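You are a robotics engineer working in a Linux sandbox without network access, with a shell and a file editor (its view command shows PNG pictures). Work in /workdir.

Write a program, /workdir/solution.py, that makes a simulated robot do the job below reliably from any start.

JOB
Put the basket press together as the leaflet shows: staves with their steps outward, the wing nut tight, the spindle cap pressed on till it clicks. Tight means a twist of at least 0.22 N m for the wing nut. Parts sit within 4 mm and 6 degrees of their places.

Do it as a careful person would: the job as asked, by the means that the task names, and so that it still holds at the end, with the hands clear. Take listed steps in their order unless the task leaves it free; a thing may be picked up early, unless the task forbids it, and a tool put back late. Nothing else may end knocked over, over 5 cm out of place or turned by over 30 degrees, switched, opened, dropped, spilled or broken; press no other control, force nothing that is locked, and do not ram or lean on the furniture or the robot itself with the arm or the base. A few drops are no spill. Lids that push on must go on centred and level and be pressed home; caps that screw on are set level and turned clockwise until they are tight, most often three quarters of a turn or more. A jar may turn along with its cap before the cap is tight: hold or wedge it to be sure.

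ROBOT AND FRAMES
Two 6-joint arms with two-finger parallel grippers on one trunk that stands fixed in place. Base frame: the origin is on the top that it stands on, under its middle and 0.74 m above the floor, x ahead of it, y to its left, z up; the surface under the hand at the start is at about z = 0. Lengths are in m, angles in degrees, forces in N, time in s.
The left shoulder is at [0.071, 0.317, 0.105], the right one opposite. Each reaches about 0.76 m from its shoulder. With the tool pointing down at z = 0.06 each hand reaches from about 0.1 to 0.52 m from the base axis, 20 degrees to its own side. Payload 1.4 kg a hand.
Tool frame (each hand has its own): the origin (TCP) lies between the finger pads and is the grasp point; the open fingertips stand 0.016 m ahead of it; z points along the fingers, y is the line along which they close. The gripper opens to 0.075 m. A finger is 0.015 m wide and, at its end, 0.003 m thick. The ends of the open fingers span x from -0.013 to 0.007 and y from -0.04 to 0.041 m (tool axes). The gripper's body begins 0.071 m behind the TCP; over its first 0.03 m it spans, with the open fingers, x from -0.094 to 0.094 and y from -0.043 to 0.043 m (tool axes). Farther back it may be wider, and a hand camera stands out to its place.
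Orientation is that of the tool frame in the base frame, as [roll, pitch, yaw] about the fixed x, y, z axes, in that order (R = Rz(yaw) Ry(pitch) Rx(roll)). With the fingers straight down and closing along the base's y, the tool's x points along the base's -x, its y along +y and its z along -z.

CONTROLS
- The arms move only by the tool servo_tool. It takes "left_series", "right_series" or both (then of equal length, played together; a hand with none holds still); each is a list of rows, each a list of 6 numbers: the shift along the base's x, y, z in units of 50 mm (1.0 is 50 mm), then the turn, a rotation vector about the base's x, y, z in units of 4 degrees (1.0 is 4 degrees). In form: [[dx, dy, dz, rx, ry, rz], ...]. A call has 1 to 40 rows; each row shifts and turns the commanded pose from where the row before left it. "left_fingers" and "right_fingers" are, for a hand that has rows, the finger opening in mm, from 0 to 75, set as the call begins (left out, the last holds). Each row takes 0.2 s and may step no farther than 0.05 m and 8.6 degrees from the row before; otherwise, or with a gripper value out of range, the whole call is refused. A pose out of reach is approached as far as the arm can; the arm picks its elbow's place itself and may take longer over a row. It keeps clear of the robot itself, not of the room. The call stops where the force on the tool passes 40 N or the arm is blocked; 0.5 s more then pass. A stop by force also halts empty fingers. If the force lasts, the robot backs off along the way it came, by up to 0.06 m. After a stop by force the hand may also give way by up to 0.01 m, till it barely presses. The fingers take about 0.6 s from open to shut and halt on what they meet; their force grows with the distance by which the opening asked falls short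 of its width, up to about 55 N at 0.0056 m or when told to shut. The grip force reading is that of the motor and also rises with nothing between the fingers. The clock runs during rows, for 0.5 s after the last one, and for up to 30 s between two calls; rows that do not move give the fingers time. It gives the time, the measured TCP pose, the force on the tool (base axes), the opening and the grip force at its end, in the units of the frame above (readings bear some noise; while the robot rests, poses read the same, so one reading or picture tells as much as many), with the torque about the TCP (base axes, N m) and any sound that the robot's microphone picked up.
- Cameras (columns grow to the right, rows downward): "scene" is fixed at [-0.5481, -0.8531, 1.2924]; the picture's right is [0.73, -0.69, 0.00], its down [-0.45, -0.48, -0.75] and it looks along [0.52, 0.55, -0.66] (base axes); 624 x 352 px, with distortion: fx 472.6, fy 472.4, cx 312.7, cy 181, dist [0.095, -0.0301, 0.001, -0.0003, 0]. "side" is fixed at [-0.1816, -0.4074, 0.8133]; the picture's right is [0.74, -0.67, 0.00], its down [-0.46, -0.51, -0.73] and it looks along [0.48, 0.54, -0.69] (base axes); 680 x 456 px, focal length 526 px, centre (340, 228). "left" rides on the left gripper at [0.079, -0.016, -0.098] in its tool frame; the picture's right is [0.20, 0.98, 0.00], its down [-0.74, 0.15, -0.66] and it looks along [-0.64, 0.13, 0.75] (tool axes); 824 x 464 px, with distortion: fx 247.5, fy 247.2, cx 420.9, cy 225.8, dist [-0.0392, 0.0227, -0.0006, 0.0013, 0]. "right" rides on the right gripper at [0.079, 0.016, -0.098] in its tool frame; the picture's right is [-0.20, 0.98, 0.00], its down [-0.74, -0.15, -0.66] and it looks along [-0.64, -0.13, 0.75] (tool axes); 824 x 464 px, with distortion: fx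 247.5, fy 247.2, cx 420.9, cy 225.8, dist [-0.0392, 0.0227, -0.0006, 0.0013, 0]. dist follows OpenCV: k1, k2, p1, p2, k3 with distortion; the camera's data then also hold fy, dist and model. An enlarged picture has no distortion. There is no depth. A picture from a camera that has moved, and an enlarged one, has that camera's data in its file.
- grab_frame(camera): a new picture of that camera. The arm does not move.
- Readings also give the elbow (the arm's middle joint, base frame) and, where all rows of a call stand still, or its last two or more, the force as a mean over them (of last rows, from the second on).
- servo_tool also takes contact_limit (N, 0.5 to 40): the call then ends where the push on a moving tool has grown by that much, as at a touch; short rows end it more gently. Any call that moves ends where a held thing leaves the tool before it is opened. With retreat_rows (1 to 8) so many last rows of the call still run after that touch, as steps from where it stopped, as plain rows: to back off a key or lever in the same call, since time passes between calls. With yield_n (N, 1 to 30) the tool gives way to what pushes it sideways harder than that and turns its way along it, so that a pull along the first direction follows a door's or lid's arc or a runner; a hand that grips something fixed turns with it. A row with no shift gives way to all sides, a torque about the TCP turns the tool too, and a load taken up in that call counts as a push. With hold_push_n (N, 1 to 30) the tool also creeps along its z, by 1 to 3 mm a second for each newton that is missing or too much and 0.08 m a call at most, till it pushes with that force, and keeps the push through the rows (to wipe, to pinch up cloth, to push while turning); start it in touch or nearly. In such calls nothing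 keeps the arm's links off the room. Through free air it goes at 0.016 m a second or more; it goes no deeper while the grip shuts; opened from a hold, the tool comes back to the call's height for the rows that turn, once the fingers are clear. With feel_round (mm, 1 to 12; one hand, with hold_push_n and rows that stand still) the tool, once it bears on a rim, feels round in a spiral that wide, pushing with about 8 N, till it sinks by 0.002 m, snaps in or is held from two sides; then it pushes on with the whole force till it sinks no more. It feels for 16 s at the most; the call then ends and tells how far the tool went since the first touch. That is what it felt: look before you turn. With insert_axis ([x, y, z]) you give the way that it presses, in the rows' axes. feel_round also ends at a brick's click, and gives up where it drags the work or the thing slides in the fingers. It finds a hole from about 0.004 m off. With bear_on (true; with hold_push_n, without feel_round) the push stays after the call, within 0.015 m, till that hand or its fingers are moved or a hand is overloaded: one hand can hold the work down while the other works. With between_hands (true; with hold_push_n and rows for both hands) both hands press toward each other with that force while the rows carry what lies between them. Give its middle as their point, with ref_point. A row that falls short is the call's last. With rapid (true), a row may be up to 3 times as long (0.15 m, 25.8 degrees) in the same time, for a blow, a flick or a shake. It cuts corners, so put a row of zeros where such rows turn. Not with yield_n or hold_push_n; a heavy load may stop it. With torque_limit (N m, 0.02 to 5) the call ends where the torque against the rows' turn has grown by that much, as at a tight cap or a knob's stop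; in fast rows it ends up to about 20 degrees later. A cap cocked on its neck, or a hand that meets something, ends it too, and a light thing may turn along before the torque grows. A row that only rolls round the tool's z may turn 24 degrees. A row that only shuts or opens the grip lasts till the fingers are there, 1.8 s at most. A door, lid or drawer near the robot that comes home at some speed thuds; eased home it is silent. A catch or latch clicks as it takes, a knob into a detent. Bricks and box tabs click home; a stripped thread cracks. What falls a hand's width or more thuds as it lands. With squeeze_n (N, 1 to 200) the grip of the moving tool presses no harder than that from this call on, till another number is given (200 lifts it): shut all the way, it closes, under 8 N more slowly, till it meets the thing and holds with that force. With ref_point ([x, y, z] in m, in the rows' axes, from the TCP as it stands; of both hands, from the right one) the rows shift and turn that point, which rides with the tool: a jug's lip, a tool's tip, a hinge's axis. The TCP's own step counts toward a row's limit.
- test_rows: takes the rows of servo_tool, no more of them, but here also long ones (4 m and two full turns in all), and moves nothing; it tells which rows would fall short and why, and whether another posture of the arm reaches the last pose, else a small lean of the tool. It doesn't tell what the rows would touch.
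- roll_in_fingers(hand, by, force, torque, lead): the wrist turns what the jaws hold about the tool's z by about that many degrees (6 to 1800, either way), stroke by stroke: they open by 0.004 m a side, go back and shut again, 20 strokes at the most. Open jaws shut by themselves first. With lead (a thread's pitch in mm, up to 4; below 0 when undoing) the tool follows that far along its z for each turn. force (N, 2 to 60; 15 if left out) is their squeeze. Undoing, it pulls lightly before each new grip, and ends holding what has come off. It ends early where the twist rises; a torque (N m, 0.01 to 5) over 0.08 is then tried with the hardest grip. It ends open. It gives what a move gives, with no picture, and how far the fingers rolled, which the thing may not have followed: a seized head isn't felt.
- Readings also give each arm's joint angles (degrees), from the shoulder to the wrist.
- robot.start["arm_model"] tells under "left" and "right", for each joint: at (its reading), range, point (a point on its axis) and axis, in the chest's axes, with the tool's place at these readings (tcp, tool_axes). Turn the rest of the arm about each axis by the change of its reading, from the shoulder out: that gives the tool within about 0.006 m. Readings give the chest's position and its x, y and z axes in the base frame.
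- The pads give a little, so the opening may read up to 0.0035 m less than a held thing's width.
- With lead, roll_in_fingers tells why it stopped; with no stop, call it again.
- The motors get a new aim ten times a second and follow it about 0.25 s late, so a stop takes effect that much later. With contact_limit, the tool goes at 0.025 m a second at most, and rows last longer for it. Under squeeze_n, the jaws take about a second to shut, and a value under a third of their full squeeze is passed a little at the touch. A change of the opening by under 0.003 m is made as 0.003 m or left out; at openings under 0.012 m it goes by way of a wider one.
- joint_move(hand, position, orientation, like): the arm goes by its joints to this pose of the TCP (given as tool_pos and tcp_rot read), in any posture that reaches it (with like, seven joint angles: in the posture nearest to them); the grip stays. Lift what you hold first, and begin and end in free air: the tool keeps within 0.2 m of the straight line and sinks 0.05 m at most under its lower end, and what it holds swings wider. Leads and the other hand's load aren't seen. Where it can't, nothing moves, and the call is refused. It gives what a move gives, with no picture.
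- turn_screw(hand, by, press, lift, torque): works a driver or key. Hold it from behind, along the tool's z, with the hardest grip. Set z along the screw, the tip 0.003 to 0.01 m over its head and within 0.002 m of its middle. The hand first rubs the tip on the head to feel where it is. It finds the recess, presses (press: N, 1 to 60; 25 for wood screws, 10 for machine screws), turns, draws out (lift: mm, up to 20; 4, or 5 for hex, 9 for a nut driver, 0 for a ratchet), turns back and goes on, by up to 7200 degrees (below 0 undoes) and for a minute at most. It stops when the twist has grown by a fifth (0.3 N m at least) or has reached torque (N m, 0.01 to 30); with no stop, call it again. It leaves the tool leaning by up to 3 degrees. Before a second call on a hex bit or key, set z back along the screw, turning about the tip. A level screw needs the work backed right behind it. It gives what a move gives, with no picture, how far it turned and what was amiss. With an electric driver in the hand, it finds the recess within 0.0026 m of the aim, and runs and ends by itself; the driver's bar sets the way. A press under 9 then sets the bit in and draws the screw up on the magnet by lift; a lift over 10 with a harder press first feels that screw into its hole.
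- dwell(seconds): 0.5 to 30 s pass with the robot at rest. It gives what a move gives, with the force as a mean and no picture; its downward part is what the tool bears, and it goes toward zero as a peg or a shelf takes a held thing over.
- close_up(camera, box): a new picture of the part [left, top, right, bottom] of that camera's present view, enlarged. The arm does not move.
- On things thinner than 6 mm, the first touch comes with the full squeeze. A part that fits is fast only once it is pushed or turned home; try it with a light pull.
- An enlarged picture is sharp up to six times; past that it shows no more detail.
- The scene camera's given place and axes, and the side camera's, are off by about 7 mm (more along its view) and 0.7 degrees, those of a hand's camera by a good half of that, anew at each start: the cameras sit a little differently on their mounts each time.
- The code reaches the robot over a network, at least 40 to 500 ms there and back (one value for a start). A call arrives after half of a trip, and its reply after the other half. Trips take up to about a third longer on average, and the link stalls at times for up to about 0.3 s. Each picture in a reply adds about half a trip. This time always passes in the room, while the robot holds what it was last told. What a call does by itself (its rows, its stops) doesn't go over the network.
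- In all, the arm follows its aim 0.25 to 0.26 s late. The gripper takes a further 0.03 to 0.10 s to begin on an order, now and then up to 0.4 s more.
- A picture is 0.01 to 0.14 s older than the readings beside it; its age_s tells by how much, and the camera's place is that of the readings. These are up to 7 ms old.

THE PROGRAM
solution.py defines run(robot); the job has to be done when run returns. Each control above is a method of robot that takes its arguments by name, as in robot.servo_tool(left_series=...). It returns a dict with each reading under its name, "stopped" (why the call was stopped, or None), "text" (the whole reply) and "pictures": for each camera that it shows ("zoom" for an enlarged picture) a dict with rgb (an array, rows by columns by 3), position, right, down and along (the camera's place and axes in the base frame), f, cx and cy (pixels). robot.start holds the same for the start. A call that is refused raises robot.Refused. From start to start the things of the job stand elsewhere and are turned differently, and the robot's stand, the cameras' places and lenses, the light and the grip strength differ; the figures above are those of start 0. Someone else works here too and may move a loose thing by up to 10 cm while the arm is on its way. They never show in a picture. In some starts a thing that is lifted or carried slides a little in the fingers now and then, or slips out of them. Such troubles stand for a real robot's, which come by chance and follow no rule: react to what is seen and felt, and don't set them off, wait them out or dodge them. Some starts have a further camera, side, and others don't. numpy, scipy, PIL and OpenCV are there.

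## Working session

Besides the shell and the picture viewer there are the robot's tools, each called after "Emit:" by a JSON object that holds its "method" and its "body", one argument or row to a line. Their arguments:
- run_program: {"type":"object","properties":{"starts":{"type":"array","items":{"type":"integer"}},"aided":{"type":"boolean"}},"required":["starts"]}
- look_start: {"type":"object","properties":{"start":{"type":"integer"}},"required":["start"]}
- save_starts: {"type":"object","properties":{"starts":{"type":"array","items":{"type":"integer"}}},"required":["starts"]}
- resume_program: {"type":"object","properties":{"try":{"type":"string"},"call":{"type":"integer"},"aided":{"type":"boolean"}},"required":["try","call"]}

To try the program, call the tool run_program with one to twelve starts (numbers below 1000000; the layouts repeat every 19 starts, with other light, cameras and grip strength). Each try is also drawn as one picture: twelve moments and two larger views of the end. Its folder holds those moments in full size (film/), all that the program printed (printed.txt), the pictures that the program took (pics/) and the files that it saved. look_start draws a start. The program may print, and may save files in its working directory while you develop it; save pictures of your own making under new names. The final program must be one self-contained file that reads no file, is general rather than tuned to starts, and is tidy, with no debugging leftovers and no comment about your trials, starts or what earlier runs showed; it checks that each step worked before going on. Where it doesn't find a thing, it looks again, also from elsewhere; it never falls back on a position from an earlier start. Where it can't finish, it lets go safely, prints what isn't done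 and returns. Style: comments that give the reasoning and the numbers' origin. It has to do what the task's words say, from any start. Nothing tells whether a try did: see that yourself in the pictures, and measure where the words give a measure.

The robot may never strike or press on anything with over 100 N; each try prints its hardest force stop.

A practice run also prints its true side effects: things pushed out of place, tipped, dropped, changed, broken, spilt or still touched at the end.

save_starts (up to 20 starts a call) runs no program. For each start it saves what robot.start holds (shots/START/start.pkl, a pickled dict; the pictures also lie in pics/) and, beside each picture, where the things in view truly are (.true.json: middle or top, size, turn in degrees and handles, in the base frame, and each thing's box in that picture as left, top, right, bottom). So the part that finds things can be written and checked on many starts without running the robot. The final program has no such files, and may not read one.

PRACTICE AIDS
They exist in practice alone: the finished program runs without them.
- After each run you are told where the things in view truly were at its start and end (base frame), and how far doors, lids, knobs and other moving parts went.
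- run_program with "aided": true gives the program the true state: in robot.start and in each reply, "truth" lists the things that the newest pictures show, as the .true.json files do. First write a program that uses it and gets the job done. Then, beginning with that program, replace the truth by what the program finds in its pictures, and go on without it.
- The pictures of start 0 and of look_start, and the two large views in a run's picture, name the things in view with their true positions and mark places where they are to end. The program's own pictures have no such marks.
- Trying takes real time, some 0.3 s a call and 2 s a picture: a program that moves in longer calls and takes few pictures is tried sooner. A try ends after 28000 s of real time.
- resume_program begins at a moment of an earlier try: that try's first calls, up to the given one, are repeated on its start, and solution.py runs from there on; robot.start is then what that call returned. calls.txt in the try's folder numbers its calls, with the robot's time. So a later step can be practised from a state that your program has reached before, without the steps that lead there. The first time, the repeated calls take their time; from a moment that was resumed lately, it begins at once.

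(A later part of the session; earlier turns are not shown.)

```bash
cd /workdir; cut -c1-170 runs/044_start96/printed.txt | grep -v "down\|best of" | head -60
```

```text
saved pressplate 594
  rummage press plate [359.46  21.44  30.  ] 0.6 1340 [365.09  45.38  26.27] 109
  closer 0.58 1605 [364.93  45.36  26.46] 109
  TRUE [(array([365.,  46.,  26.]), 109, -32.0)] FOUND (array([365.,  45.,  26.]), 109)
saved found 608
[608 1465s] plan press plate left lean 0 strain 16.6 drop 0 yaws -66 -58 STAGE [ 153.31 -211.92   40.85] tilt 109 cpu 29
  inspect press plate 0.6 354 [-0.74 -0.98 -0.25 -0.11  0.12 -0.26]
  gripped press plate 8.9 [ 1.04 -0.03 -0.35 -0.14 -0.07 -0.09]
  load 0.62 [ 1.44 -0.15 -0.42 -0.38  0.42 -0.31] 0.63 [ 1.35 -0.16 -0.46 -0.39  0.63 -0.31]
  inspect press plate 0.6 504 [ 0.93 -1.08 -0.54  0.57 -0.35  1.12]
  released press plate [ 0.93 -1.08 -0.54  0.57 -0.35  1.12]
saved pressplate 638
[638 1546s] plan press plate left lean -55 strain 4.9 drop 19 yaws -129 97  cpu 32
  inspect press plate 0.51 604 [ 3.02  0.97 -0.25  0.06 -0.03  0.13]
  gripped press plate 24.8 [-0.1  -1.19 -0.44 -0.13  0.    0.05]
  [668] TROUBLE the left arm finds no free way
Beginning again, since the left arm finds no free way
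  load 0.64 [ 1.11 -0.15  2.37 -0.45  2.99 -0.64] 0.65 [ 1.12 -0.15  2.36 -0.48  3.06 -0.68]
  inspect press plate 0.5 304 [-3.55 -0.66  1.53 -0.24  0.4   0.  ]
  released press plate [-3.55 -0.66  1.53 -0.24  0.4   0.  ]
saved pressplate 689
[689 1657s] plan press plate left lean 45 strain 0.6 drop 0 yaws -96 -8  cpu 41
  inspect press plate 0.66 363 [-0.48  1.83 -1.44  0.29  0.06 -0.  ]
  gripped press plate 23.7 [ 0.97 -0.12 -0.62  0.11 -0.02 -0.09]
  load 0.6 [-0.97 -0.07 -0.07  0.16 -0.27 -0.16] 0.6 [-0.98 -0.06 -0.07  0.16 -0.26 -0.16]
  base 0.0 0 [0. 0. 0. 0. 0. 0.]
  base 0.0 0 [0. 0. 0. 0. 0. 0.]
  error [  0.22   5.77 -27.94  -0.9    0.89  -0.  ]
  load 0.6 [-0.95 -0.06 -0.02  0.14 -0.3  -0.14] 0.6 [-0.95 -0.05 -0.02  0.15 -0.31 -0.15]
  base 0.0 0 [0. 0. 0. 0. 0. 0.]
  base 0.0 0 [0. 0. 0. 0. 0. 0.]
  error [ 0.06  0.28  0.19 -0.08 -0.   -0.  ]
  left 0.2
  inspect press plate 0.64 168 [-1.87 -0.69  0.54  0.02 -0.16  0.  ]
  released press plate [-1.87 -0.69  0.54  0.02 -0.16  0.  ]
saved pressplate 735
                                                                                                                                                                          
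```

```bash
cd /workdir; cut -c1-170 runs/043_start102/printed.txt | sed -n '33,75p'; for d in runs/041*; do echo $d $(awk '/plan /{if(n)printf "%s:%d ",p,n; n=0;p=$4} /  dab/{n++}' $d/printed.txt); done
```

```text
  dab [-1.3  -2.25] [-5.6  -0.34 -0.5   0.21  0.65  0.18] [0.7 0.  2.7]
  dab [ 0.45 -2.56] [-3.6  -0.92 -0.54  0.29  0.46 -0.07] [-0.8  0.3  0.9]
  dab [ 1.99 -1.67] [-2.14  0.93 -1.33  0.28  0.46  0.13] [-0.3  0.7 -1. ]
  dab [3.9 0. ] [-1.12  2.31 -0.5   0.36  0.67  0.08] [-0.4 -0.5  1.1]
  dab [3.38 1.95] [ 1.2   2.59 -0.57 -0.01  0.2   0.07] [ 0.6 -0.2  2.7]
  dab [1.95 3.38] [-1.33  4.04 -0.72  0.08  0.28  0.12] [-0.1 -1.6  3.5]
  dab [0.  3.9] [-3.07  4.4  -0.8   0.17  0.38 -0.03] [0.3 0.6 2.2]
  dab [-1.95  3.38] [-5.25  5.56 -0.84  0.44  0.45  0.23] [-0.4  0.1  0. ]
  dab [-3.38  1.95] [-6.35  3.05 -0.58  0.1   0.46  0.13] [-0.2  0.1  2.7]
  dab [-3.9  0. ] [-7.18  1.31 -0.68  0.12  0.45  0.23] [ 0.8 -0.5  2.2]
  dab [-3.38 -1.95] [-7.03  0.55 -0.59  0.38  0.43  0.08] [0.1 0.4 2.3]
  dab [-1.95 -3.38] [-5.81 -0.91 -0.71  0.21  0.54  0.18] [0.  0.  2.9]
  dab [-0.  -3.9] [-5.7  -1.32 -0.89  0.22  0.95 -0.01] [-0.8 -1.1  1.8]
  dab [ 1.95 -3.38] [-1.26 -2.03 -0.79  0.11  0.48 -0.17] [-0.7 -0.7  1.4]
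  dab [ 3.38 -1.95] [-1.54 -0.47 -3.03  0.2   0.77  0.09] [-0.1  0.4  0.2]
  down 13.8 [-3.89  2.28  0.18  0.28  0.57  0.03] [-0.6 -0.1 -1. ]
  down 21.8 [-3.61  2.06  2.34  0.09  0.28 -0.08] [ 0.5  0.4 -0.9]
  down 23.1 [-3.55  2.02  3.59  0.01  0.19 -0.03] [-0.4  0.3  0.9]
  left -0.5
  inspect stave 0.62 378 [ 0.04 -0.09  0.01 -0.07  0.07 -0.66]
  released stave [ 0.04 -0.09  0.01 -0.07  0.07 -0.66]
False
[319 734s] plan stave left lean 36 strain 0.9 drop 0 yaws 179 45  cpu 32
  inspect stave 0.71 502 [-0.35  1.45  0.04  0.32 -0.34 -0.07]
  gripped stave 7.4 [ 0.35 -0.14 -0.16 -0.02  0.02 -0.02]
  load 0.62 [ 0.69  0.39 -0.67 -0.13  0.06 -0.41] 0.63 [ 1.15  0.28 -1.44 -0.21 -0.38 -0.45]
  base 0.59 1269 [ 0.86  0.97 -0.49 -0.17 -0.05 -0.12]
  error [  2.5  -24.54 -26.65   0.13  -1.23  -1.32]
  load 0.6 [ 0.67  0.37 -0.68 -0.1   0.1  -0.39] 0.6 [ 1.03  0.28 -1.28 -0.18 -0.24 -0.43]
  base 0.6 1190 [-0.39 -0.06 -0.13 -0.07 -0.07  0.06]
  error [-0.2   1.1  -0.41 -0.24  0.06  0.2 ]
  load 0.58 [ 0.67  0.37 -0.69 -0.13  0.1  -0.41] 0.59 [ 1.09  0.28 -1.37 -0.23 -0.3  -0.48]
  base 0.61 1203 [-0.29  0.16 -0.44 -0.07 -0.   -0.  ]
  error [ 0.91  0.15 -0.04  0.17 -0.05 -0.16]
  down 8.0 [ 2.76 -0.96  4.74 -0.32 -0.55 -0.04] [ 1.6 -0.8  1.3]
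  dab [0. 0.] [-3.13  1.73  0.15  0.42  0.74 -0.07] [-0.5  0.2  2.8]
  dab [1.3 0. ] [-1.04  1.99 -0.11  0.28  0.43  0.05] [-0.2 -0.6  3.8]
  dab [0.65 1.13] [-3.14  3.53 -0.12  0.28  0.74  0.07] [-0.7 -0.2  2.9]
  dab [-0.65  1.13] [-2.14  1.27  0.15  0.02  0.12 -0.08] [-1.2  0.3  2.4]
  dab [-1.3  0. ] [-3.7   1.7  -0.24  0.27  0.3   0.31] [-0.5  1.1  1. ]
  dab [-0.65 -1.13] [-3.41  0.96 -0.21  0.25  0.49  0.09] [0.  0.9 3.4]
  dab [ 0.65 -1.13] [-0.61 -0.45 -2.29  0.33  0.25 -0.03] [ 0.8 -0.1  0.2]
  down 13.6 [-0.17  0.73  1.56  0.26  0.   -0.11] [ 0.2 -0.6  0. ]
runs/041_start102 stave:7 stave:3
runs/041_start104 stave:2 stave:2 stave:2 wide:1 narrow:2
runs/041_start106 stave:5 stave:1 stave:10 stave:4 stave:1 wide:33 narrow:1 narrow:1
runs/041_start111 stave:2 stave:2 stave:2
runs/041_start112 stave:5 stave:1 wide:1 wide:2 narrow:1
runs/041_start95 stave:2 stave:1
runs/041_start96 stave:1 stave:5 stave:1 stave:1 stave:1 stave:2 wide:3 narrow:1
runs/041_start97 stave:3 stave:1 stave:2 stave:1 stave:3 wide:1 narrow:1 press:1
runs/041_start98 stave:1 stave:1 stave:1 wide:1
runs/041_start99 stave:2 wide:2 narrow:2
```

```bash
cd /workdir; sed -n '/plan wide hoop/,/released wide/p' runs/041_start106/printed.txt | cut -c1-110 | grep -v "load\|base" | head -75
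```

```text
[486 1169s] plan wide hoop right lean 35 strain 1.7 drop 0 yaws 69 90  cpu 187
  inspect wide hoop 0.67 1071 [ 1.15  2.26  0.54 -0.01 -0.02 -0.41]
  gripped wide hoop 11.0 [ 0.21 -0.61  0.01  0.03  0.08 -0.2 ]
  error [ 2.14 -5.22 -5.09 -1.21 -0.88  0.32]
  error [-1.2  -0.39  1.17  0.18  0.2  -0.08]
  down 8.0 [ 0.53  2.19 -3.46 -0.2   0.1   0.02] [-1.2 -0.8 -3. ]
  down 16.0 [ 0.53  0.9  -1.26  0.   -0.04 -0.01] [ 0.5  0.3 -0.5]
  down 24.0 [-1.25 -0.58 -3.27 -0.29  0.36  0.29] [ 1.  1. -2.]
  down 32.0 [-0.41 -0.61 -3.45 -0.3   0.27  0.04] [ 0.  -0.3 -1.6]
  down 40.0 [-0.37  0.3  -1.49 -0.   -0.04 -0.01] [ 0.9  0.8 -0.7]
  down 48.0 [ 0.1   0.67 -1.59  0.2  -0.11 -0.07] [ 0.7  0.  -1. ]
  down 56.0 [ 0.44 -0.38 -2.1   0.1  -0.04 -0.11] [ 0.6  0.9 -1.6]
  down 64.0 [ 0.21  0.17 -1.31 -0.    0.05  0.05] [-0.2 -0.8 -1.7]
  down 72.0 [-0.08 -0.6  -1.2   0.1  -0.03  0.09] [ 1.4  1.1 -0.9]
  down 80.0 [-0.5  -0.04 -0.4   0.3  -0.1   0.02] [-0.3  0.2 -1.3]
  down 88.0 [ 0.15 -0.53 -0.48  0.3  -0.02 -0.02] [-0.5 -0.8 -2.3]
  down 96.0 [ 0.79 -0.   -0.29  0.4  -0.18 -0.04] [ 1.   1.3 -1.2]
  down 104.0 [ 0.06  0.66 -0.42  0.41 -0.33  0.14] [ 1.2  0.7 -2.2]
  down 112.0 [-0.51  0.75  0.66  0.41 -0.4   0.18] [ 1.4  1.  -0.3]
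  down 120.0 [ 0.24  1.92  6.86  1.34 -0.88  0.43] [ 0.   0.4 -1. ]
  dab [0. 0.] [-0.22  0.13  0.19  0.4  -0.41 -0.02] [-0.6  1.1  0.1]
  dab [1.3 0. ] [-0.32 -0.5   1.    0.1  -0.51 -0.06] [ 1.2  2.2 -0.3]
  dab [0.65 1.13] [ 0.05  0.3   0.24  0.1  -0.35  0.05] [-0.6  0.  -0.6]
  dab [-0.65  1.13] [-1.09  1.01 -0.27  0.2  -0.42  0.19] [ 0.4 -0.2  0. ]
  dab [-1.3  0. ] [-0.38  0.9  -0.62  0.4  -0.49  0.12] [1.  0.5 0.5]
  dab [-0.65 -1.13] [-0.31  0.02 -0.98  0.4  -0.26  0.  ] [0.4 1.4 1.1]
  dab [ 0.65 -1.13] [ 0.1  -0.41 -0.92  0.51 -0.32  0.14] [0.  0.9 0.3]
  dab [2.6 0. ] [ 0.34 -0.98 -0.41  0.11 -0.41  0.19] [-0.8  0.  -0.2]
  dab [1.99 1.67] [-0.13  0.73 -1.07 -0.01 -0.2   0.07] [-0.2  0.3 -0.5]
  dab [0.45 2.56] [-0.84  1.25 -1.24 -0.12 -0.14 -0.06] [-0.3  0.1  1. ]
  dab [-1.3   2.25] [-2.78  1.69 -1.64  0.07 -0.14 -0.07] [0.7 0.9 0. ]
  dab [-2.44  0.89] [-1.74  1.2  -1.98  0.3  -0.5   0.13] [1.  1.4 1.2]
  dab [-2.44 -0.89] [-2.38  0.94 -1.53  0.19 -0.51  0.03] [1.5 1.8 0.1]
  dab [-1.3  -2.25] [-0.27 -0.85 -1.78  0.5  -0.41 -0.12] [0.  1.6 0.7]
  dab [ 0.45 -2.56] [ 0.25 -0.93 -0.96  0.31 -0.73 -0.05] [ 0.9  2.  -1.3]
  dab [ 1.99 -1.67] [ 0.11 -1.28  0.95  0.11 -0.5   0.04] [ 0.3  2.  -0.7]
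  dab [3.9 0. ] [ 1.15 -0.56 -1.96 -0.09  0.06  0.25] [ 0.3  0.7 -0.1]
  dab [3.38 1.95] [ 0.24  0.55 -2.06 -0.21  0.18 -0.03] [-1.2 -0.3 -1.1]
  dab [1.95 3.38] [-0.21  1.8  -2.01 -0.42 -0.07 -0.09] [ 1.   0.9 -0.4]
  dab [0.  3.9] [-1.26  1.79 -2.29 -0.43  0.16 -0.12] [0.4 0.6 0.2]
  down 123.6 [-0.32 -0.58  7.35  0.79 -0.25 -0.01] [ 0.2 -1.7 -1.4]
  dab [0. 0.] [-1.15 -2.74  0.44 -0.23 -0.23 -0.22] [-0.1 -0.1  1.4]
  dab [1.3 0. ] [-1.48 -1.21 -1.25 -0.32 -0.14  0.14] [-0.5 -0.1  0.1]
  dab [0.65 1.13] [-1.85 -2.29 -0.67 -0.52  0.01  0.07] [0.4 0.6 0.1]
  dab [-0.65  1.13] [-1.58 -1.51 -1.25 -0.33  0.01 -0.04] [-0.2 -0.3 -1.5]
  dab [-1.3  0. ] [-2.53 -1.51 -2.27 -0.23 -0.08 -0.1 ] [-0.5  1.6 -0.2]
  down 126.8 [ 0.16 -0.55  7.51  0.78 -0.42 -0.13] [-0.3 -0.5 -1.1]
  dab [0. 0.] [-0.78 -2.57  0.38 -0.13 -0.31 -0.28] [0.6 0.6 1. ]
  dab [1.3 0. ] [-0.3  -2.94 -0.22 -0.33 -0.16 -0.25] [-1.  -0.3  1. ]
  dab [0.65 1.13] [-0.5  -2.93 -0.04 -0.53 -0.01 -0.23] [ 0.8  0.7 -0.1]
  dab [-0.65  1.13] [-1.01 -1.5  -0.51 -0.34 -0.33 -0.37] [0.7 1.3 1.1]
  dab [-1.3  0. ] [-1.   -1.4  -1.19 -0.34 -0.17 -0.35] [0.2 0.2 0.7]
  dab [-0.65 -1.13] [-0.28 -2.44 -1.93 -0.23 -0.32 -0.28] [1.5 1.  0.1]
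  dab [ 0.65 -1.13] [-0.21 -3.45 -1.7  -0.32 -0.3  -0.07] [2.1 0.7 1.2]
  dab [2.6 0. ] [ 0.81 -3.18 -2.77 -0.42 -0.07 -0.09] [ 0.3  0.3 -0.3]
  down 129.1 [-1.65 -1.02  6.97  0.39 -0.1   0.12] [ 0.  -1.  -0.2]
  left 2.9
  inspect wide hoop 0.57 500 [ 0.35  0.73  0.74 -0.7   0.06 -0.6 ]
  released wide hoop [ 0.35  0.73  0.74 -0.7   0.06 -0.6 ]
```

```bash
cd /workdir; ls; wc -l src/*; cat dev/mk.sh; cat dev/x4.py
```

```text
dev
lay.py
pics
runs
shots
solution.py
src
src_031
src_036
src_037
src_041
src_old
start0
    28 src/0_head.py
   486 src/a_geo.py
   225 src/b_parts.py
   382 src/c_arm.py
   209 src/d_scene.py
   175 src/e_find.py
   200 src/e_search.py
   260 src/e_tumble.py
   249 src/f_plan.py
   277 src/g_handle.py
   132 src/h_fasten.py
   104 src/i_job.py
  2727 total
#!/bin/bash
# usage: mk.sh [tail.py]  -> builds /workdir/dev/core.py (no tail) and solution.py (with tail)
cd /workdir; cat src/*.py > dev/core.py; cat dev/core.py "$@" > solution.py
@guarded
def run(robot):
    global LOG
    LOG=robot=Log(robot);scene,parts=Scene(robot),kit();rg=np.random.default_rng(int(abs(robot.start['left_tool_pos'][0])*1e4)+int(robot.start['right_tool_pos'][0]*1e4))
    find_press(scene);find_kit(scene,parts)
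    campaign(scene,rg,lambda name:.6 if name=='stave' else .7)
```

```bash
cd /workdir; cat src/0_head.py src/a_geo.py src/b_parts.py
```

```text
"""Puts the basket press together with two arms and their hand cameras."""

import contextlib
import copy
import functools
import itertools
import math

import cv2
import numpy as np
from scipy.optimize import least_squares, linear_sum_assignment
from scipy.spatial import ConvexHull
from scipy.spatial.distance import cdist
from scipy.spatial.transform import Rotation

MM = 0.001
DEG = math.pi / 180
UP = np.array([0.0, 0.0, 1.0])


class Trouble(Exception):
    """A step did not work; the text says what was seen or felt."""


class Impasse(Trouble):
    """A trouble that beginning the step again would not mend."""


# ---------------------------------------------------------------------------
# Rigid motions. A pose is a 4 x 4 matrix; lengths are in metres.
# ---------------------------------------------------------------------------

def turn(vector):
    return cv2.Rodrigues(np.asarray(vector, float))[0]


def turn_vector(R):
    return Rotation.from_matrix(R[:3, :3]).as_rotvec()


def pose(R=None, p=(0, 0, 0)):
    T = np.eye(4)
    if R is not None:
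        T[:3, :3] = R
    T[:3, 3] = p
    return T


def shift(x=0.0, y=0.0, z=0.0):
    return pose(None, (x, y, z))


def rot_x(degrees):
    return pose(turn([degrees * DEG, 0, 0]))


def rot_y(degrees):
    return pose(turn([0, degrees * DEG, 0]))


def rot_z(degrees):
    return pose(turn([0, 0, degrees * DEG]))


def inverse(T):
    return pose(T[:3, :3].T, -T[:3, :3].T @ T[:3, 3])


def apply(T, points):
    return np.asarray(points, float) @ T[:3, :3].T + T[:3, 3]


def unit(v):
    v = np.asarray(v, float)
    return v / (np.linalg.norm(v, axis=-1, keepdims=True) + 1e-12)


def yaw_of(T):
    return math.atan2(T[1, 0] - T[0, 1], T[0, 0] + T[1, 1]) / DEG


def tilt_of(T):
    return math.acos(np.clip(T[2, 2], -1, 1)) / DEG


def wrap(degrees, period=360.0):
    return (degrees + period / 2) % period - period / 2


def upright(T):
    """The same place and heading, without any tilt."""
    return shift(*T[:3, 3]) @ rot_z(yaw_of(T))


def about(point, vector):
    """A turn about an axis through this point."""
    return shift(*point) @ pose(turn(vector)) @ shift(*-np.asarray(point))


def blend(A, B, t):
    """The pose a share t of the straight way from A to B."""
    R = turn(t * turn_vector(B[:3, :3] @ A[:3, :3].T)) @ A[:3, :3]
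    return pose(R, A[:3, 3] + t * (B[:3, 3] - A[:3, 3]))


def gap(A, B):
    """Shift and turn, in the outer axes, that take pose A to pose B."""
    return np.r_[B[:3, 3] - A[:3, 3], turn_vector(B[:3, :3] @ A[:3, :3].T)]


def moved(T, step):
    """Pose T after a shift and a turn about its own origin, in the outer axes."""
    return pose(turn(step[3:]) @ T[:3, :3], T[:3, 3] + step[:3])


# ---------------------------------------------------------------------------
# Shapes: the edges a camera can see, and the solids that hide edges.
# ---------------------------------------------------------------------------

def sample_count(length):
    return max(2, int(round(length / (1.5 * MM))))


class Shape:
    """A rigid thing in its own frame. Its builders take millimetres."""

    def __init__(self):
        self.points = np.zeros((0, 3))
        self.tangents = np.zeros((0, 3))
        self.cones = []     # (r0, z0, r1, z1) about z: outlines depend on the eye
        self.hulls = []     # convex solids, as rows [normal, offset]
        self.tubes = []     # (inner r, outer r, z0, z1) about z
        self.blocks = []    # corners around each of these solids

    def _edges(self, points, tangents):
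        self.points = np.vstack([self.points, points])
        self.tangents = np.vstack([self.tangents, unit(tangents)])

    def lines(self, corners, closed=False):
        corners = np.asarray(corners, float) * MM
        for a, b in zip(corners, np.roll(corners, -1, 0) if closed else corners[1:]):
            n = sample_count(np.linalg.norm(b - a))
            t = (np.arange(n)[:, None] + 0.5) / n
            self._edges(a + t * (b - a), np.tile(b - a, (n, 1)))

    def arc(self, r, z, centre=(0, 0), span=math.pi):
        n = sample_count(2 * span * r * MM)
        a = span * ((np.arange(n) + 0.5) * 2 / n - 1)
        self._edges(np.c_[centre[0] + r * np.cos(a), centre[1] + r * np.sin(a), 0 * a + z] * MM,
                    np.c_[-np.sin(a), np.cos(a), 0 * a])

    def lathe(self, profile):
        """Rims and outlines of a turned surface, given as (r, z) pairs."""
        for r, z in profile:
            self.arc(r, z)
        for a, b in zip(profile, profile[1:]):
            if abs(b[1] - a[1]) > 2:
                self.cones.append(np.r_[a, b] * MM)

    def tube(self, inner, outer, z0, z1):
        self.tubes.append(np.array([inner, outer, z0, z1]) * MM)
        self.blocks.append(np.array([(outer * math.cos(a), outer * math.sin(a), z) for z in (z0, z1)
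                                     for a in np.arange(16) * math.pi / 8]) * MM)

    def solid(self, corners):
        corners = np.asarray(corners, float) * MM
        self.hulls.append(np.unique(ConvexHull(corners).equations.round(7), axis=0))
        self.blocks.append(corners)

    def prism(self, near, far, edges=True):
        """A convex solid between two matching outlines."""
        self.solid(np.vstack([near, far]))
        if edges:
            self.lines(near, True)
            self.lines(far, True)
            for a, b in zip(near, far):
                self.lines([a, b])

    def box(self, x, y, z, edges=True):
        ring = [(x[0], y[0]), (x[1], y[0]), (x[1], y[1]), (x[0], y[1])]
        self.prism([(*c, z[0]) for c in ring], [(*c, z[1]) for c in ring], edges)

    def add(self, other, T):
        """Take in the straight edges and convex solids of another shape."""
        self._edges(apply(T, other.points), other.tangents @ T[:3, :3].T)
        self.hulls += [h @ inverse(T) for h in other.hulls]
        self.blocks += [apply(T, block) for block in other.blocks]

    def edges_from(self, eye):
        """Points and tangents of all edges and outlines, for an eye at this place."""
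        points, tangents = [self.points], [self.tangents]
        reach, bearing = math.hypot(eye[0], eye[1]), math.atan2(eye[1], eye[0])
        for r0, z0, r1, z1 in self.cones:
            cosine = (r0 + (r1 - r0) / (z1 - z0) * (eye[2] - z0)) / max(reach, 1e-6)
            n = sample_count(abs(z1 - z0))
            t = (np.arange(n)[:, None] + 0.5) / n
            for side in (-1, 1) if abs(cosine) < 1 else ():
                a = bearing + side * math.acos(cosine)
                low = np.array([r0 * math.cos(a), r0 * math.sin(a), z0])
                high = np.array([r1 * math.cos(a), r1 * math.sin(a), z1])
                points.append(low + t * (high - low))
                tangents.append(np.tile(unit(high - low), (n, 1)))
        return np.vstack(points), np.vstack(tangents)

    def hides(self, eye, points, skin=0.08 * MM):
        """Which points lie behind a solid of this shape, shrunk by skin."""
        hidden = np.zeros(len(points), bool)
        rays = eye - points
        with np.errstate(divide="ignore", invalid="ignore"):
            for hull in self.hulls:
                out = points @ hull[:, :3].T + hull[:, 3] + skin
                rate = rays @ hull[:, :3].T
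                t = -out / rate
                enter = np.where(rate < 0, t, 0).max(1)
                leave = np.where(rate >= 0, t, 1).min(1)
                hidden |= np.maximum(enter, 0) < np.minimum(leave, 1)
            a = (rays[:, :2] ** 2).sum(1) + 1e-12
            b = (rays[:, :2] * points[:, :2]).sum(1) / a
            c = (points[:, :2] ** 2).sum(1)
            for inner, outer, z0, z1 in self.tubes:
                ta = (z0 + skin - points[:, 2]) / rays[:, 2]
                tb = (z1 - skin - points[:, 2]) / rays[:, 2]
                half = np.sqrt(b * b - (c - (outer - skin) ** 2) / a)
                enter = np.maximum(np.maximum(np.minimum(ta, tb), -b - half), 0)
                leave = np.minimum(np.minimum(np.maximum(ta, tb), -b + half), 1)
                half = np.sqrt(b * b - (c - (inner + skin) ** 2) / a)
                in_bore = (inner > 0) & (enter >= -b - half) & (leave <= -b + half)
                hidden |= (enter < leave) & ~in_bore
        return hidden

    def distance(self, points):
        """How far points are from the solids; never more than the truth, below 0 inside."""
        least = np.full(len(points), np.inf)
        for hull in self.hulls:
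            least = np.minimum(least, (hull[:, :3] @ points.T + hull[:, 3:]).max(0))
        r, z = np.hypot(points[:, 0], points[:, 1]), points[:, 2]
        for inner, outer, z0, z1 in self.tubes:
            across = np.maximum(inner - r if inner else -1, r - outer)
            along = np.maximum(z0 - z, z - z1)
            least = np.minimum(least, np.where(np.minimum(across, along) > 0,
                                               np.hypot(across, along), np.maximum(across, along)))
        return least


# ---------------------------------------------------------------------------
# Fitting shapes to the edges in pictures.
# ---------------------------------------------------------------------------

class Link:
    """A pose that a fit may change, with how well it is known beforehand.

    The spread is (x, y, z in mm, then turns about x, y, z in degrees) in the
    link's own axes. A link without a spread stays as it is.
    """

    def __init__(self, T, spread=None):
        self.T = T.copy()
        self.prior = T.copy()
        self.weight = None
        if spread is not None:
            self.weight = np.diag((np.array(spread) * ([MM] * 3 + [DEG] * 3)) ** -2.0)

    def offset(self):
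        D = inverse(self.prior) @ self.T
        return np.r_[D[:3, 3], turn_vector(D)]


def chain_pose(chain):
    T = np.eye(4)
    for link in chain:
        T = T @ link.T
    return T


class Item:
    """A shape placed by a chain of links. One that is not fitted only hides others."""

    def __init__(self, shape, *chain, fitted=True, margin=0.0):
        self.shape, self.chain, self.fitted, self.margin = shape, chain, fitted, margin


class View:
    """A picture, the chain of links that places its camera, and what it shows."""

    def __init__(self, picture, chain, items=()):
        self.picture, self.chain, self.items = picture, chain, list(items)
        self.size = np.array(picture["rgb"].shape[1::-1])
        self.f = picture["f"]
        # On a log scale a dark edge in the shade counts as much as a lit one.
        self.image = np.log(cv2.GaussianBlur(picture["rgb"].astype(np.float32), (0, 0), 0.8) + 25)

    def pixels(self, local):
        """Pixels of points given in the camera's axes."""
        p = self.picture
        depth = np.maximum(local[:, 2], 1e-3)
        x, y = np.clip(local[:, 0] / depth, -3, 3), np.clip(local[:, 1] / depth, -3, 3)
        if "dist" in p:
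            k1, k2, p1, p2, k3 = p["dist"]
            r2 = x * x + y * y
            g = np.maximum(1 + r2 * (k1 + r2 * (k2 + r2 * k3)), 0.7)
            x, y = (x * g + 2 * p1 * x * y + p2 * (r2 + 2 * x * x),
                    y * g + 2 * p2 * x * y + p1 * (r2 + 2 * y * y))
        # Arrays count from the first pixel's middle, the camera data from its corner.
        return np.c_[p["cx"] + p["f"] * x, p["cy"] + p.get("fy", p["f"]) * y] - 0.5

    def project(self, points):
        return self.pixels(apply(inverse(chain_pose(self.chain)), np.atleast_2d(points)))

    def scale(self, point):
        """Pixels to the millimetre at this point."""
        return self.f * MM / apply(inverse(chain_pose(self.chain)), point)[2]

    def traces(self):
        """For each fitted item, the stretches of its edges that this picture shows."""
        camera = chain_pose(self.chain)
        placed = [(item, chain_pose(item.chain)) for item in self.items]
        found = []
        for item, T in placed:
            if not item.fitted:
                continue
            points, tangents = item.shape.edges_from(apply(inverse(T), camera[:3, 3]))
            to_camera = inverse(camera) @ T
            local = apply(to_camera, points)
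            at = self.pixels(local)
            along = self.pixels(local + 1.5 * MM * tangents @ to_camera[:3, :3].T) - at
            length = np.linalg.norm(along, axis=1)
            # Edges seen end on have no direction in the picture.
            keep = (local[:, 2] > 0.02) & (length > 0.35 * MM * self.f / local[:, 2])
            keep &= ((at > 3) & (at < self.size - 4)).all(1)
            index = np.flatnonzero(keep)
            for other, U in placed:
                if len(index):
                    skin = 0.08 * MM if other is item else 0.08 * MM - other.margin
                    inside = inverse(U)
                    index = index[~other.shape.hides(apply(inside, camera[:3, 3]),
                                                     apply(inside @ T, points[index]), skin)]
            if len(index):
                found.append(Trace(self, item, points[index], at[index], along[index]))
        return found


class Trace:
    """Sample points on one item's edges in one view, with the picture's edges near them."""

    def __init__(self, view, item, points, at, along):
        self.view, self.item, self.points, self.at = view, item, points, at
        self.length = np.linalg.norm(along, axis=1)
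        self.along = unit(along)
        self.normal = self.along[:, ::-1] * [-1, 1]

    def search(self, radius):
        """Find the edges within radius pixels across each sample."""
        steps = np.arange(-radius - 2, radius + 3, dtype=np.float32)
        line = self.at[:, None] + steps[None, :, None] * self.normal[:, None]
        profile = 0
        for t in (-2, -1, 0, 1, 2):
            grid = line + (t * np.clip(self.length / 4, 0.5, 1.5))[:, None, None] * self.along[:, None]
            profile = profile + cv2.remap(self.view.image, grid.astype(np.float32), None,
                                          cv2.INTER_LINEAR, borderMode=cv2.BORDER_REPLICATE)
        slope = np.sqrt((((profile[:, 2:] - profile[:, :-2]) / 10) ** 2).mean(2))
        before, here, after = slope[:, :-2], slope[:, 1:-1], slope[:, 2:]
        peak = (here > before) & (here >= after)
        # Grain gives slopes up to about 0.008 a pixel; from 0.04 on an edge is plain.
        over = np.maximum(here - 0.008, 0)
        strength = np.where(peak, over / (over + 0.03), 0)
        place = steps[2:-2] + 0.5 * (before - after) / np.minimum(before - 2 * here + after, -1e-9)
        best = np.argsort(-strength, axis=1)[:, :6]
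        self.strength = np.take_along_axis(strength, best, 1)
        self.place = np.take_along_axis(np.where(peak, place, 0), best, 1)

    def match(self, sigma):
        """Each sample's distance to its likely edge (pixels) and the trust in it."""
        camera = chain_pose(self.view.chain)
        self.world = apply(chain_pose(self.item.chain), self.points)
        self.local = apply(inverse(camera), self.world)
        now = ((self.view.pixels(self.local) - self.at) * self.normal).sum(1)
< truncated lines 377-387 >
.../ z)[:, None]) @ chain_pose(self.view.chain)[:3, :3].T

    def rows(self, slots):
        """The same for the steps of all free links."""
        g = self.gradient()
        J = np.zeros((len(g), 6 * len(slots)))
        for chain, sign in ((self.item.chain, 1), (self.view.chain, -1)):
            T = np.eye(4)
            for link in chain:
                T = T @ link.T
                if link in slots:
                    k = 6 * slots[link]
                    J[:, k:k + 3] += sign * g @ T[:3, :3]
                    J[:, k + 3:k + 6] += sign * np.cross(self.world - T[:3, 3], g) @ T[:3, :3]
        return J

    def scale(self):
        """Pixels to the millimetre."""
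        depth = np.median(apply(inverse(chain_pose(self.view.chain)) @ chain_pose(self.item.chain),
                                self.points)[:, 2])
        return self.view.f * MM / depth


class Fit:
    """Moves the free links until the shapes' edges lie on the pictures' edges.

    The search narrows through the given widths (mm on the thing itself).
    """

    def __init__(self, views, widths=(2.0, 1.0, 0.5, 0.25)):
        self.slots = {}
        for view in views:
            for link in [*view.chain, *(k for item in view.items for k in item.chain)]:
                if link.weight is not None:
                    self.slots.setdefault(link, len(self.slots))
        for width in widths:
            self.traces = [trace for view in views for trace in view.traces()]
            for trace in self.traces:
                trace.px_per_mm = trace.scale()
                trace.sigma = float(np.clip(width * trace.px_per_mm, 0.6, 20))
                trace.search(int(3 * trace.sigma + 2))
            for _ in range(4 if self.slots else 0):
                self.step()
        for trace in self.traces:
            trace.match(max(0.8, 0.3 * trace.px_per_mm))

    def step(self):
        n = 6 * len(self.slots)
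        H, b = np.zeros((n, n)), np.zeros(n)
        for link, k in self.slots.items():
            H[6 * k:6 * k + 6, 6 * k:6 * k + 6] = link.weight
            b[6 * k:6 * k + 6] = -link.weight @ link.offset()
        for trace in self.traces:
            away, trust = trace.match(trace.sigma)
            # Neighbouring samples share their errors: some 20 pixels make one measurement.
            w = trust * np.minimum(trace.length, 5) / 20 / trace.sigma ** 2
            J = trace.rows(self.slots)
            H += J.T @ (J * w[:, None])
            b += J.T @ (w * away)
        change = np.linalg.solve(H, b)
        for link, k in self.slots.items():
            link.T = link.T @ pose(turn(change[6 * k + 3:6 * k + 6]), change[6 * k:6 * k + 3])

    def seen(self, *items):
        """Millimetres of edge in view, of these items or of all."""
        return 1.5 * sum(len(t.points) for t in self.traces if not items or t.item in items)

    def score(self, *items):
        """How well edges in view lie on picture edges: 0 not at all, near 1 everywhere."""
        support = [t.support for t in self.traces if not items or t.item in items]
        return float(np.concatenate(support).mean()) if support else 0.0

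    def evidence(self):
        """Millimetres of edge borne out beyond chance. Unlike the score, it gains nothing from hiding."""
        return self.seen() * (self.score() - 0.25)


def best_fit(views, link, starts, widths=(2, 1, 0.5, 0.25), worth=Fit.score, margin=0):
    """Fit from several starting poses of one link, and keep the best; a later one has to win by the margin."""
    links = {k for view in views for k in [*view.chain, *(k for item in view.items for k in item.chain)]}
    before, best = {k: k.T for k in links}, None
    for start in starts or [link.T]:
        for k in links:
            k.T = before[k]
        link.T = start
        fit = Fit(views, widths)
        if best is None or worth(fit) > worth(best) + margin:
            best, after = fit, {k: k.T for k in links}
    for k in links:
        k.T = after[k]
    return best


def edge_maps(view, blur):
    """How much of an edge there is at each pixel, for eight directions of its normal."""
    gx, gy = (cv2.Sobel(view.image, cv2.CV_32F, *order) / 8 for order in ((1, 0), (0, 1)))
    maps = []
    for angle in np.arange(8) * math.pi / 8:
        c, s = math.cos(angle), math.sin(angle)
        across, along = (np.sqrt((g ** 2).mean(2)) for g in (gx * c + gy * s, gy * c - gx * s))
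        over = np.maximum(across - 2 * along - 0.005, 0)
        maps.append(cv2.GaussianBlur(cv2.dilate(over / (over + 0.03), np.ones((2, 2))), (0, 0), blur))
    return np.array(maps)


def sweep(view, maps, shape, T, offsets, free=None):
    """How well a shape's edges meet the picture's, at pose T shifted by each offset.

    For a wide search, free marks the pixels that count; else what is in view at T counts.
    """
    camera = chain_pose(view.chain)
    eye = apply(inverse(T), camera[:3, 3])
    points, tangents = shape.edges_from(eye)
    pick = np.random.default_rng(0).permutation(len(points))[:500]
    pick = pick[~shape.hides(eye, points[pick])]
    for item in view.items if free is None else ():
        if not item.fitted:
            inside = inverse(chain_pose(item.chain))
            pick = pick[~item.shape.hides(apply(inside, camera[:3, 3]), apply(inside @ T, points[pick]))]
    pick = pick[:140]
    local = apply(inverse(camera) @ T, points[pick])
    along = view.pixels(local + MM * tangents[pick] @ (inverse(camera) @ T)[:3, :3].T) - view.pixels(local)
    direction = np.round(np.arctan2(along[:, 0], -along[:, 1]) * 8 / math.pi).astype(int) % 8
    shifted = (local + (offsets @ camera[:3, :3])[:, None]).astype(np.float32)
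    at = np.round(view.pixels(shifted.reshape(-1, 3))).reshape(len(offsets), len(pick), 2)
    u, v = np.clip(at, 0, view.size - 1).astype(int).transpose(2, 0, 1)
    counts = (u == at[..., 0]) & (v == at[..., 1]) & (True if free is None else free[v, u])
    return (maps[direction, v, u] * counts).sum(1) / np.maximum(counts.sum(1), 0.7 * len(pick) + 1)


# ---------------------------------------------------------------------------
# The kit and the hand. All sizes are in millimetres, measured in close-ups.
# Each part stands on z = 0 of its own frame, the way up that the leaflet shows.
# ---------------------------------------------------------------------------

DISH_FLOOR = 36.0
SOCKET_CIRCLE = 47.5
SOCKET_TOP = 52.0
THREAD_TOP = 166.0
SPINDLE_TOP = 190.0


def rectangle(x, y, z):
    return np.array([(x, y, z), (-x, y, z), (-x, -y, z), (x, -y, z)])


def dish_shape(sockets=8):
    """The dish with its spindle and sockets."""
    press = Shape()
    press.lathe([(90, 35.2), (90, 50), (85.8, 50)])
    press.arc(85.8, DISH_FLOOR)
    press.tube(85.8, 90, 35.2, 50)
    press.tube(0, 90, 35.2, DISH_FLOOR)
    socket = Shape()
    socket.box((-7.25, 7.25), (-14.35, 14.35), (DISH_FLOOR, SOCKET_TOP))
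    socket.lines(rectangle(3.95, 11.05, SOCKET_TOP), True)
    for k in range(sockets):
        press.add(socket, rot_z(45 * k) @ shift(SOCKET_CIRCLE * MM))
    for r, z0, z1 in ((6, DISH_FLOOR, THREAD_TOP), (4.5, THREAD_TOP, SPINDLE_TOP - 1)):
        press.cones.append(np.array([r, z0, r, z1]) * MM)
        press.tube(0, r, z0, z1)
    press.arc(3.5, SPINDLE_TOP)
    return press


def feet_shape():
    """The three feet, and the spout, which points along -x."""
    feet, foot = Shape(), Shape()
    for z in (0, 4.7):
        foot.lines([(92, 10.9, z), (111, 10.9, z), (111, -10.9, z), (92, -10.9, z)])
    foot.box((60, 111), (-10.9, 10.9), (0, 4.7), False)
    foot.box((60, 88), (-10.9, 10.9), (0, 35), False)
    for k in range(3):
        feet.add(foot, rot_z(120 * k))
    feet.box((-112, -88), (-8, 8), (15, 44), False)
    return feet


def press_shape():
    press = dish_shape()
    press.add(feet_shape(), np.eye(4))
    return press


def plate_shape(r, thickness, hub, height, mouth):
    plate = Shape()
    plate.lathe([(r, 0), (r, thickness)])
    plate.lathe([(hub, thickness), (hub, height), (mouth, height)])
    plate.tube(6.7, r, 0, thickness)
    plate.tube(6.7, hub, 0, height)
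    return plate


def hoop_shape(inner, outer, reach):
    """A band with a lug at either end of its x axis."""
    hoop, lug = Shape(), Shape()
    hoop.lathe([(outer, 0), (outer, 13.8), (inner, 13.8)])
    hoop.arc(inner, 0)
    hoop.tube(inner, outer, 0, 13.8)
    for z in (0, 13.8):
        lug.lines([(outer, 4.9, z), (reach, 4.9, z), (reach, -4.9, z), (outer, -4.9, z)])
    for y in (-4.9, 4.9):
        lug.lines([(reach, y, 0), (reach, y, 13.8)])
    lug.box((outer - 1, reach), (-4.9, 4.9), (0, 13.8), False)
    for yaw in (0, 180):
        hoop.add(lug, rot_z(yaw))
    return hoop


def ring_shape(r, height, bore):
    ring = Shape()
    ring.lathe([(r, 0), (r, height), (bore, height)])
    ring.tube(bore, r, 0, height)
    return ring


def nut_shape():
    """The wings lie along x."""
    nut, wing = ring_shape(12.5, 16, 6.5), Shape()
    outline = [(11.4, 0.4), (17.7, 0.4), (28.6, 10.3), (28.6, 25), (16.3, 25), (11.1, 15.8)]
    wing.prism(*([(x, y, z) for x, z in outline] for y in (-3.8, 3.8)))
    for yaw in (0, 180):
        nut.add(wing, rot_z(yaw))
    return nut


def cap_shape():
    cap = Shape()
    cap.lathe([(9, 0), (9, 15.7), (6, 21)])
    cap.tube(0, 9, 0, 15.7)
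    cap.tube(0, 6, 0, 21)
    return cap


def stave_shape():
    """The origin is under the tenon; the steps face +x and curve about the spindle."""
    stave, half, back = Shape(), 15.5, 43.5 - SOCKET_CIRCLE
    profile = [(49, 95), (52.1, 89), (52.1, 68), (55.1, 68), (56.5, 66.3), (56.5, 32), (60, 32), (60, 16.4)]

    def front(r, y, z):
        return math.sqrt(r * r - y * y) - SOCKET_CIRCLE, y, z

    for r, z in profile:
        stave.arc(r, z, (-SOCKET_CIRCLE, 0), math.asin(half / r))
    for y in (-half, half):
        stave.lines([(back, y, 16.4), (back, y, 95)] + [front(r, y, z) for r, z in profile], True)
    for z in (16.4, 95):
        stave.lines([(back, -half, z), (back, half, z)])
    for step in (profile[:2], profile[3:5], profile[6:7]):
        levels = step + [(step[-1][0], 16.4)]
        stave.solid([front(r, y, z) for r, z in levels for y in np.linspace(-half, half, 5)]
                    + [(back, y, z) for _, z in levels for y in (-half, half)])
    stave.box((-4, 4), (-11, 11), (1.4, 16.4))
    stave.solid([(x, y, z) for z, inset in ((0, 1.5), (1.4, 0)) for x in (inset - 4, 4 - inset)
                 for y in (inset - 11, 11 - inset)])
    return stave


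# The staves come in two rows in their rack, steps outward, leaning that way as far as the slots let them.
SLOTS = np.array([rot_z(side) @ shift(33.1 * MM, y * MM, 6 * MM) @ rot_y(1.2)
                  for side in (90, -90) for y in (-93, -31, 31, 93)])


def rack_shape(slots=()):
    """The rack, with staves in these slots."""
    rack = Shape()
    rack.box((-115, 115), (-52, 52), (0, 20))
    for slot in slots:
        rack.add(stave_shape(), slot)
    for slot in () if len(slots) else SLOTS:
        rack.lines(apply(upright(slot), rectangle(4.25, 11.65, 14) * MM) / MM, True)
    return rack


# The leaflet is an A3 card that faces -x and leans back by 30 degrees. Its title and drawings,
# as ovals: the middle across and up the card, the half width and height, and how dark they are.
DRAWINGS = [(97, 288, 106, 9, 0.6), (150, 221, 33, 21, 1), (52, 209, 46, 24, 0.5), (-55, 222, 22, 27, 0.6),
            (-155, 220, 23, 22, 0.5), (150, 131, 24, 27, 0.6), (47, 129, 23, 24, 0.45), (-50, 111, 35, 14, 0.35),
            (-52, 139, 11, 11, 0.7), (-153, 141, 15, 11, 1), (-155, 106, 32, 12, 0.3), (152, 18, 20, 12, 0.4),
            (20, 45, 28, 32, 1), (-129, 47, 27, 29, 1)]


def leaflet_shape():
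    """The card and its prop, with 5 mm to spare."""
    leaflet = Shape()
    leaflet.prism(*([(-5, y, 0), (148, y, 266), (170, y, 0)] for y in (-216, 216)), False)
    return leaflet


# Sections through a finger with the grip shut: z, inner y, outer y, and the x of its rear edge.
# The pad toes in by 3.4 degrees; the front edge, turned to the camera, runs straight at x = 5.5.
BLADE = [(15, -0.4, 2.8, -7.5), (-11.7, 1.2, 7.7, -30), (-35, 2.6, 17, -54), (-50, 3.5, 24, -91),
         (-66, 3.5, 24, -91)]
# The fingertips touch the table this far ahead of the TCP, a little before the blade that shows.
TIP = 18.5


def finger_shape(side):
    finger = Shape()
    mirror = np.array([1, side, 1])
    finger.lines(mirror * [(5.4, 3.16, -45), (5.46, -0.37, 14.5), (5.46, 2.8, 14.5),
                           (5.33, 7.65, -11.7), (5.8, 20, -42)])
    for pair in zip(BLADE, BLADE[1:]):
        finger.solid([mirror * (x, y, z) for z, inner, outer, rear in pair
                      for x in (5.4, rear) for y in (inner, outer)])
    return finger


def palm_shape():
    palm = Shape()
    palm.box((-91, 6), (-41, 41), (-86, -61), False)
    palm.box((-70, -12), (-29, 29), (-165, -86), False)
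    return palm


FINGERS = {side: finger_shape(side) for side in (-1, 1)}
PALM = palm_shape()


def patch(corners, spacing):
    """Points spread over a four-sided patch, from millimetres to metres."""
    a, b, c, d = np.asarray(corners, float)
    u, v = (np.linspace(0, 1, 2 + int(max(np.linalg.norm(p - q), np.linalg.norm(r - s)) / spacing))
            for p, q, r, s in ((a, b, d, c), (a, d, b, c)))
    u, v = (k.reshape(-1, 1) for k in np.meshgrid(u, v))
    return ((1 - v) * (a + u * (b - a)) + v * (d + u * (c - d))) * MM


def bunches(points, size=24):
    """Points split into close-lying bunches of equal size."""
    if len(points) <= size:
        return [np.resize(points, (size, 3))]
    points = points[np.argsort(points[:, np.ptp(points, axis=0).argmax()])]
    return bunches(points[:len(points) // 2], size) + bunches(points[len(points) // 2:], size)


@functools.cache
def hand_skin(opening, camera_side):
    """Bunches of points on the hand, in the tool frame, to keep it off things. The opening is in mm."""
    points, blade = [], [(TIP, *BLADE[0][1:]), *BLADE[1:]]
    for side in (-1, 1):
        for (z0, in0, out0, rear0), (z1, in1, out1, rear1), spacing in zip(blade, blade[1:], (7, 11, 16, 24)):
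            for y0, y1 in ((in0, in1), (out0, out1)):
                face = np.array([(6, y0, z0), (rear0, y0, z0), (rear1, y1, z1), (6, y1, z1)])
                points.append(patch((face + [0, opening / 2, 0]) * [1, side, 1], spacing))
    for z, spacing in ((-61, 11), (-86, 30)):
        points.append(patch([(6, -41, z), (-91, -41, z), (-91, 41, z), (6, 41, z)], spacing))
    # The camera's housing and the strut that carries it.
    y0, y1 = camera_side * 16 - 15, camera_side * 16 + 15
    outline = [(-10, -112), (70, -104), (88, -90), (102, -107), (85, -123)]
    for (x0, z0), (x1, z1) in zip(outline, outline[1:]):
        points.append(patch([(x0, y0, z0), (x1, y0, z1), (x1, y1, z1), (x0, y1, z0)], 12))
    return np.array(bunches(np.unique(np.vstack(points).round(5), axis=0)))
```

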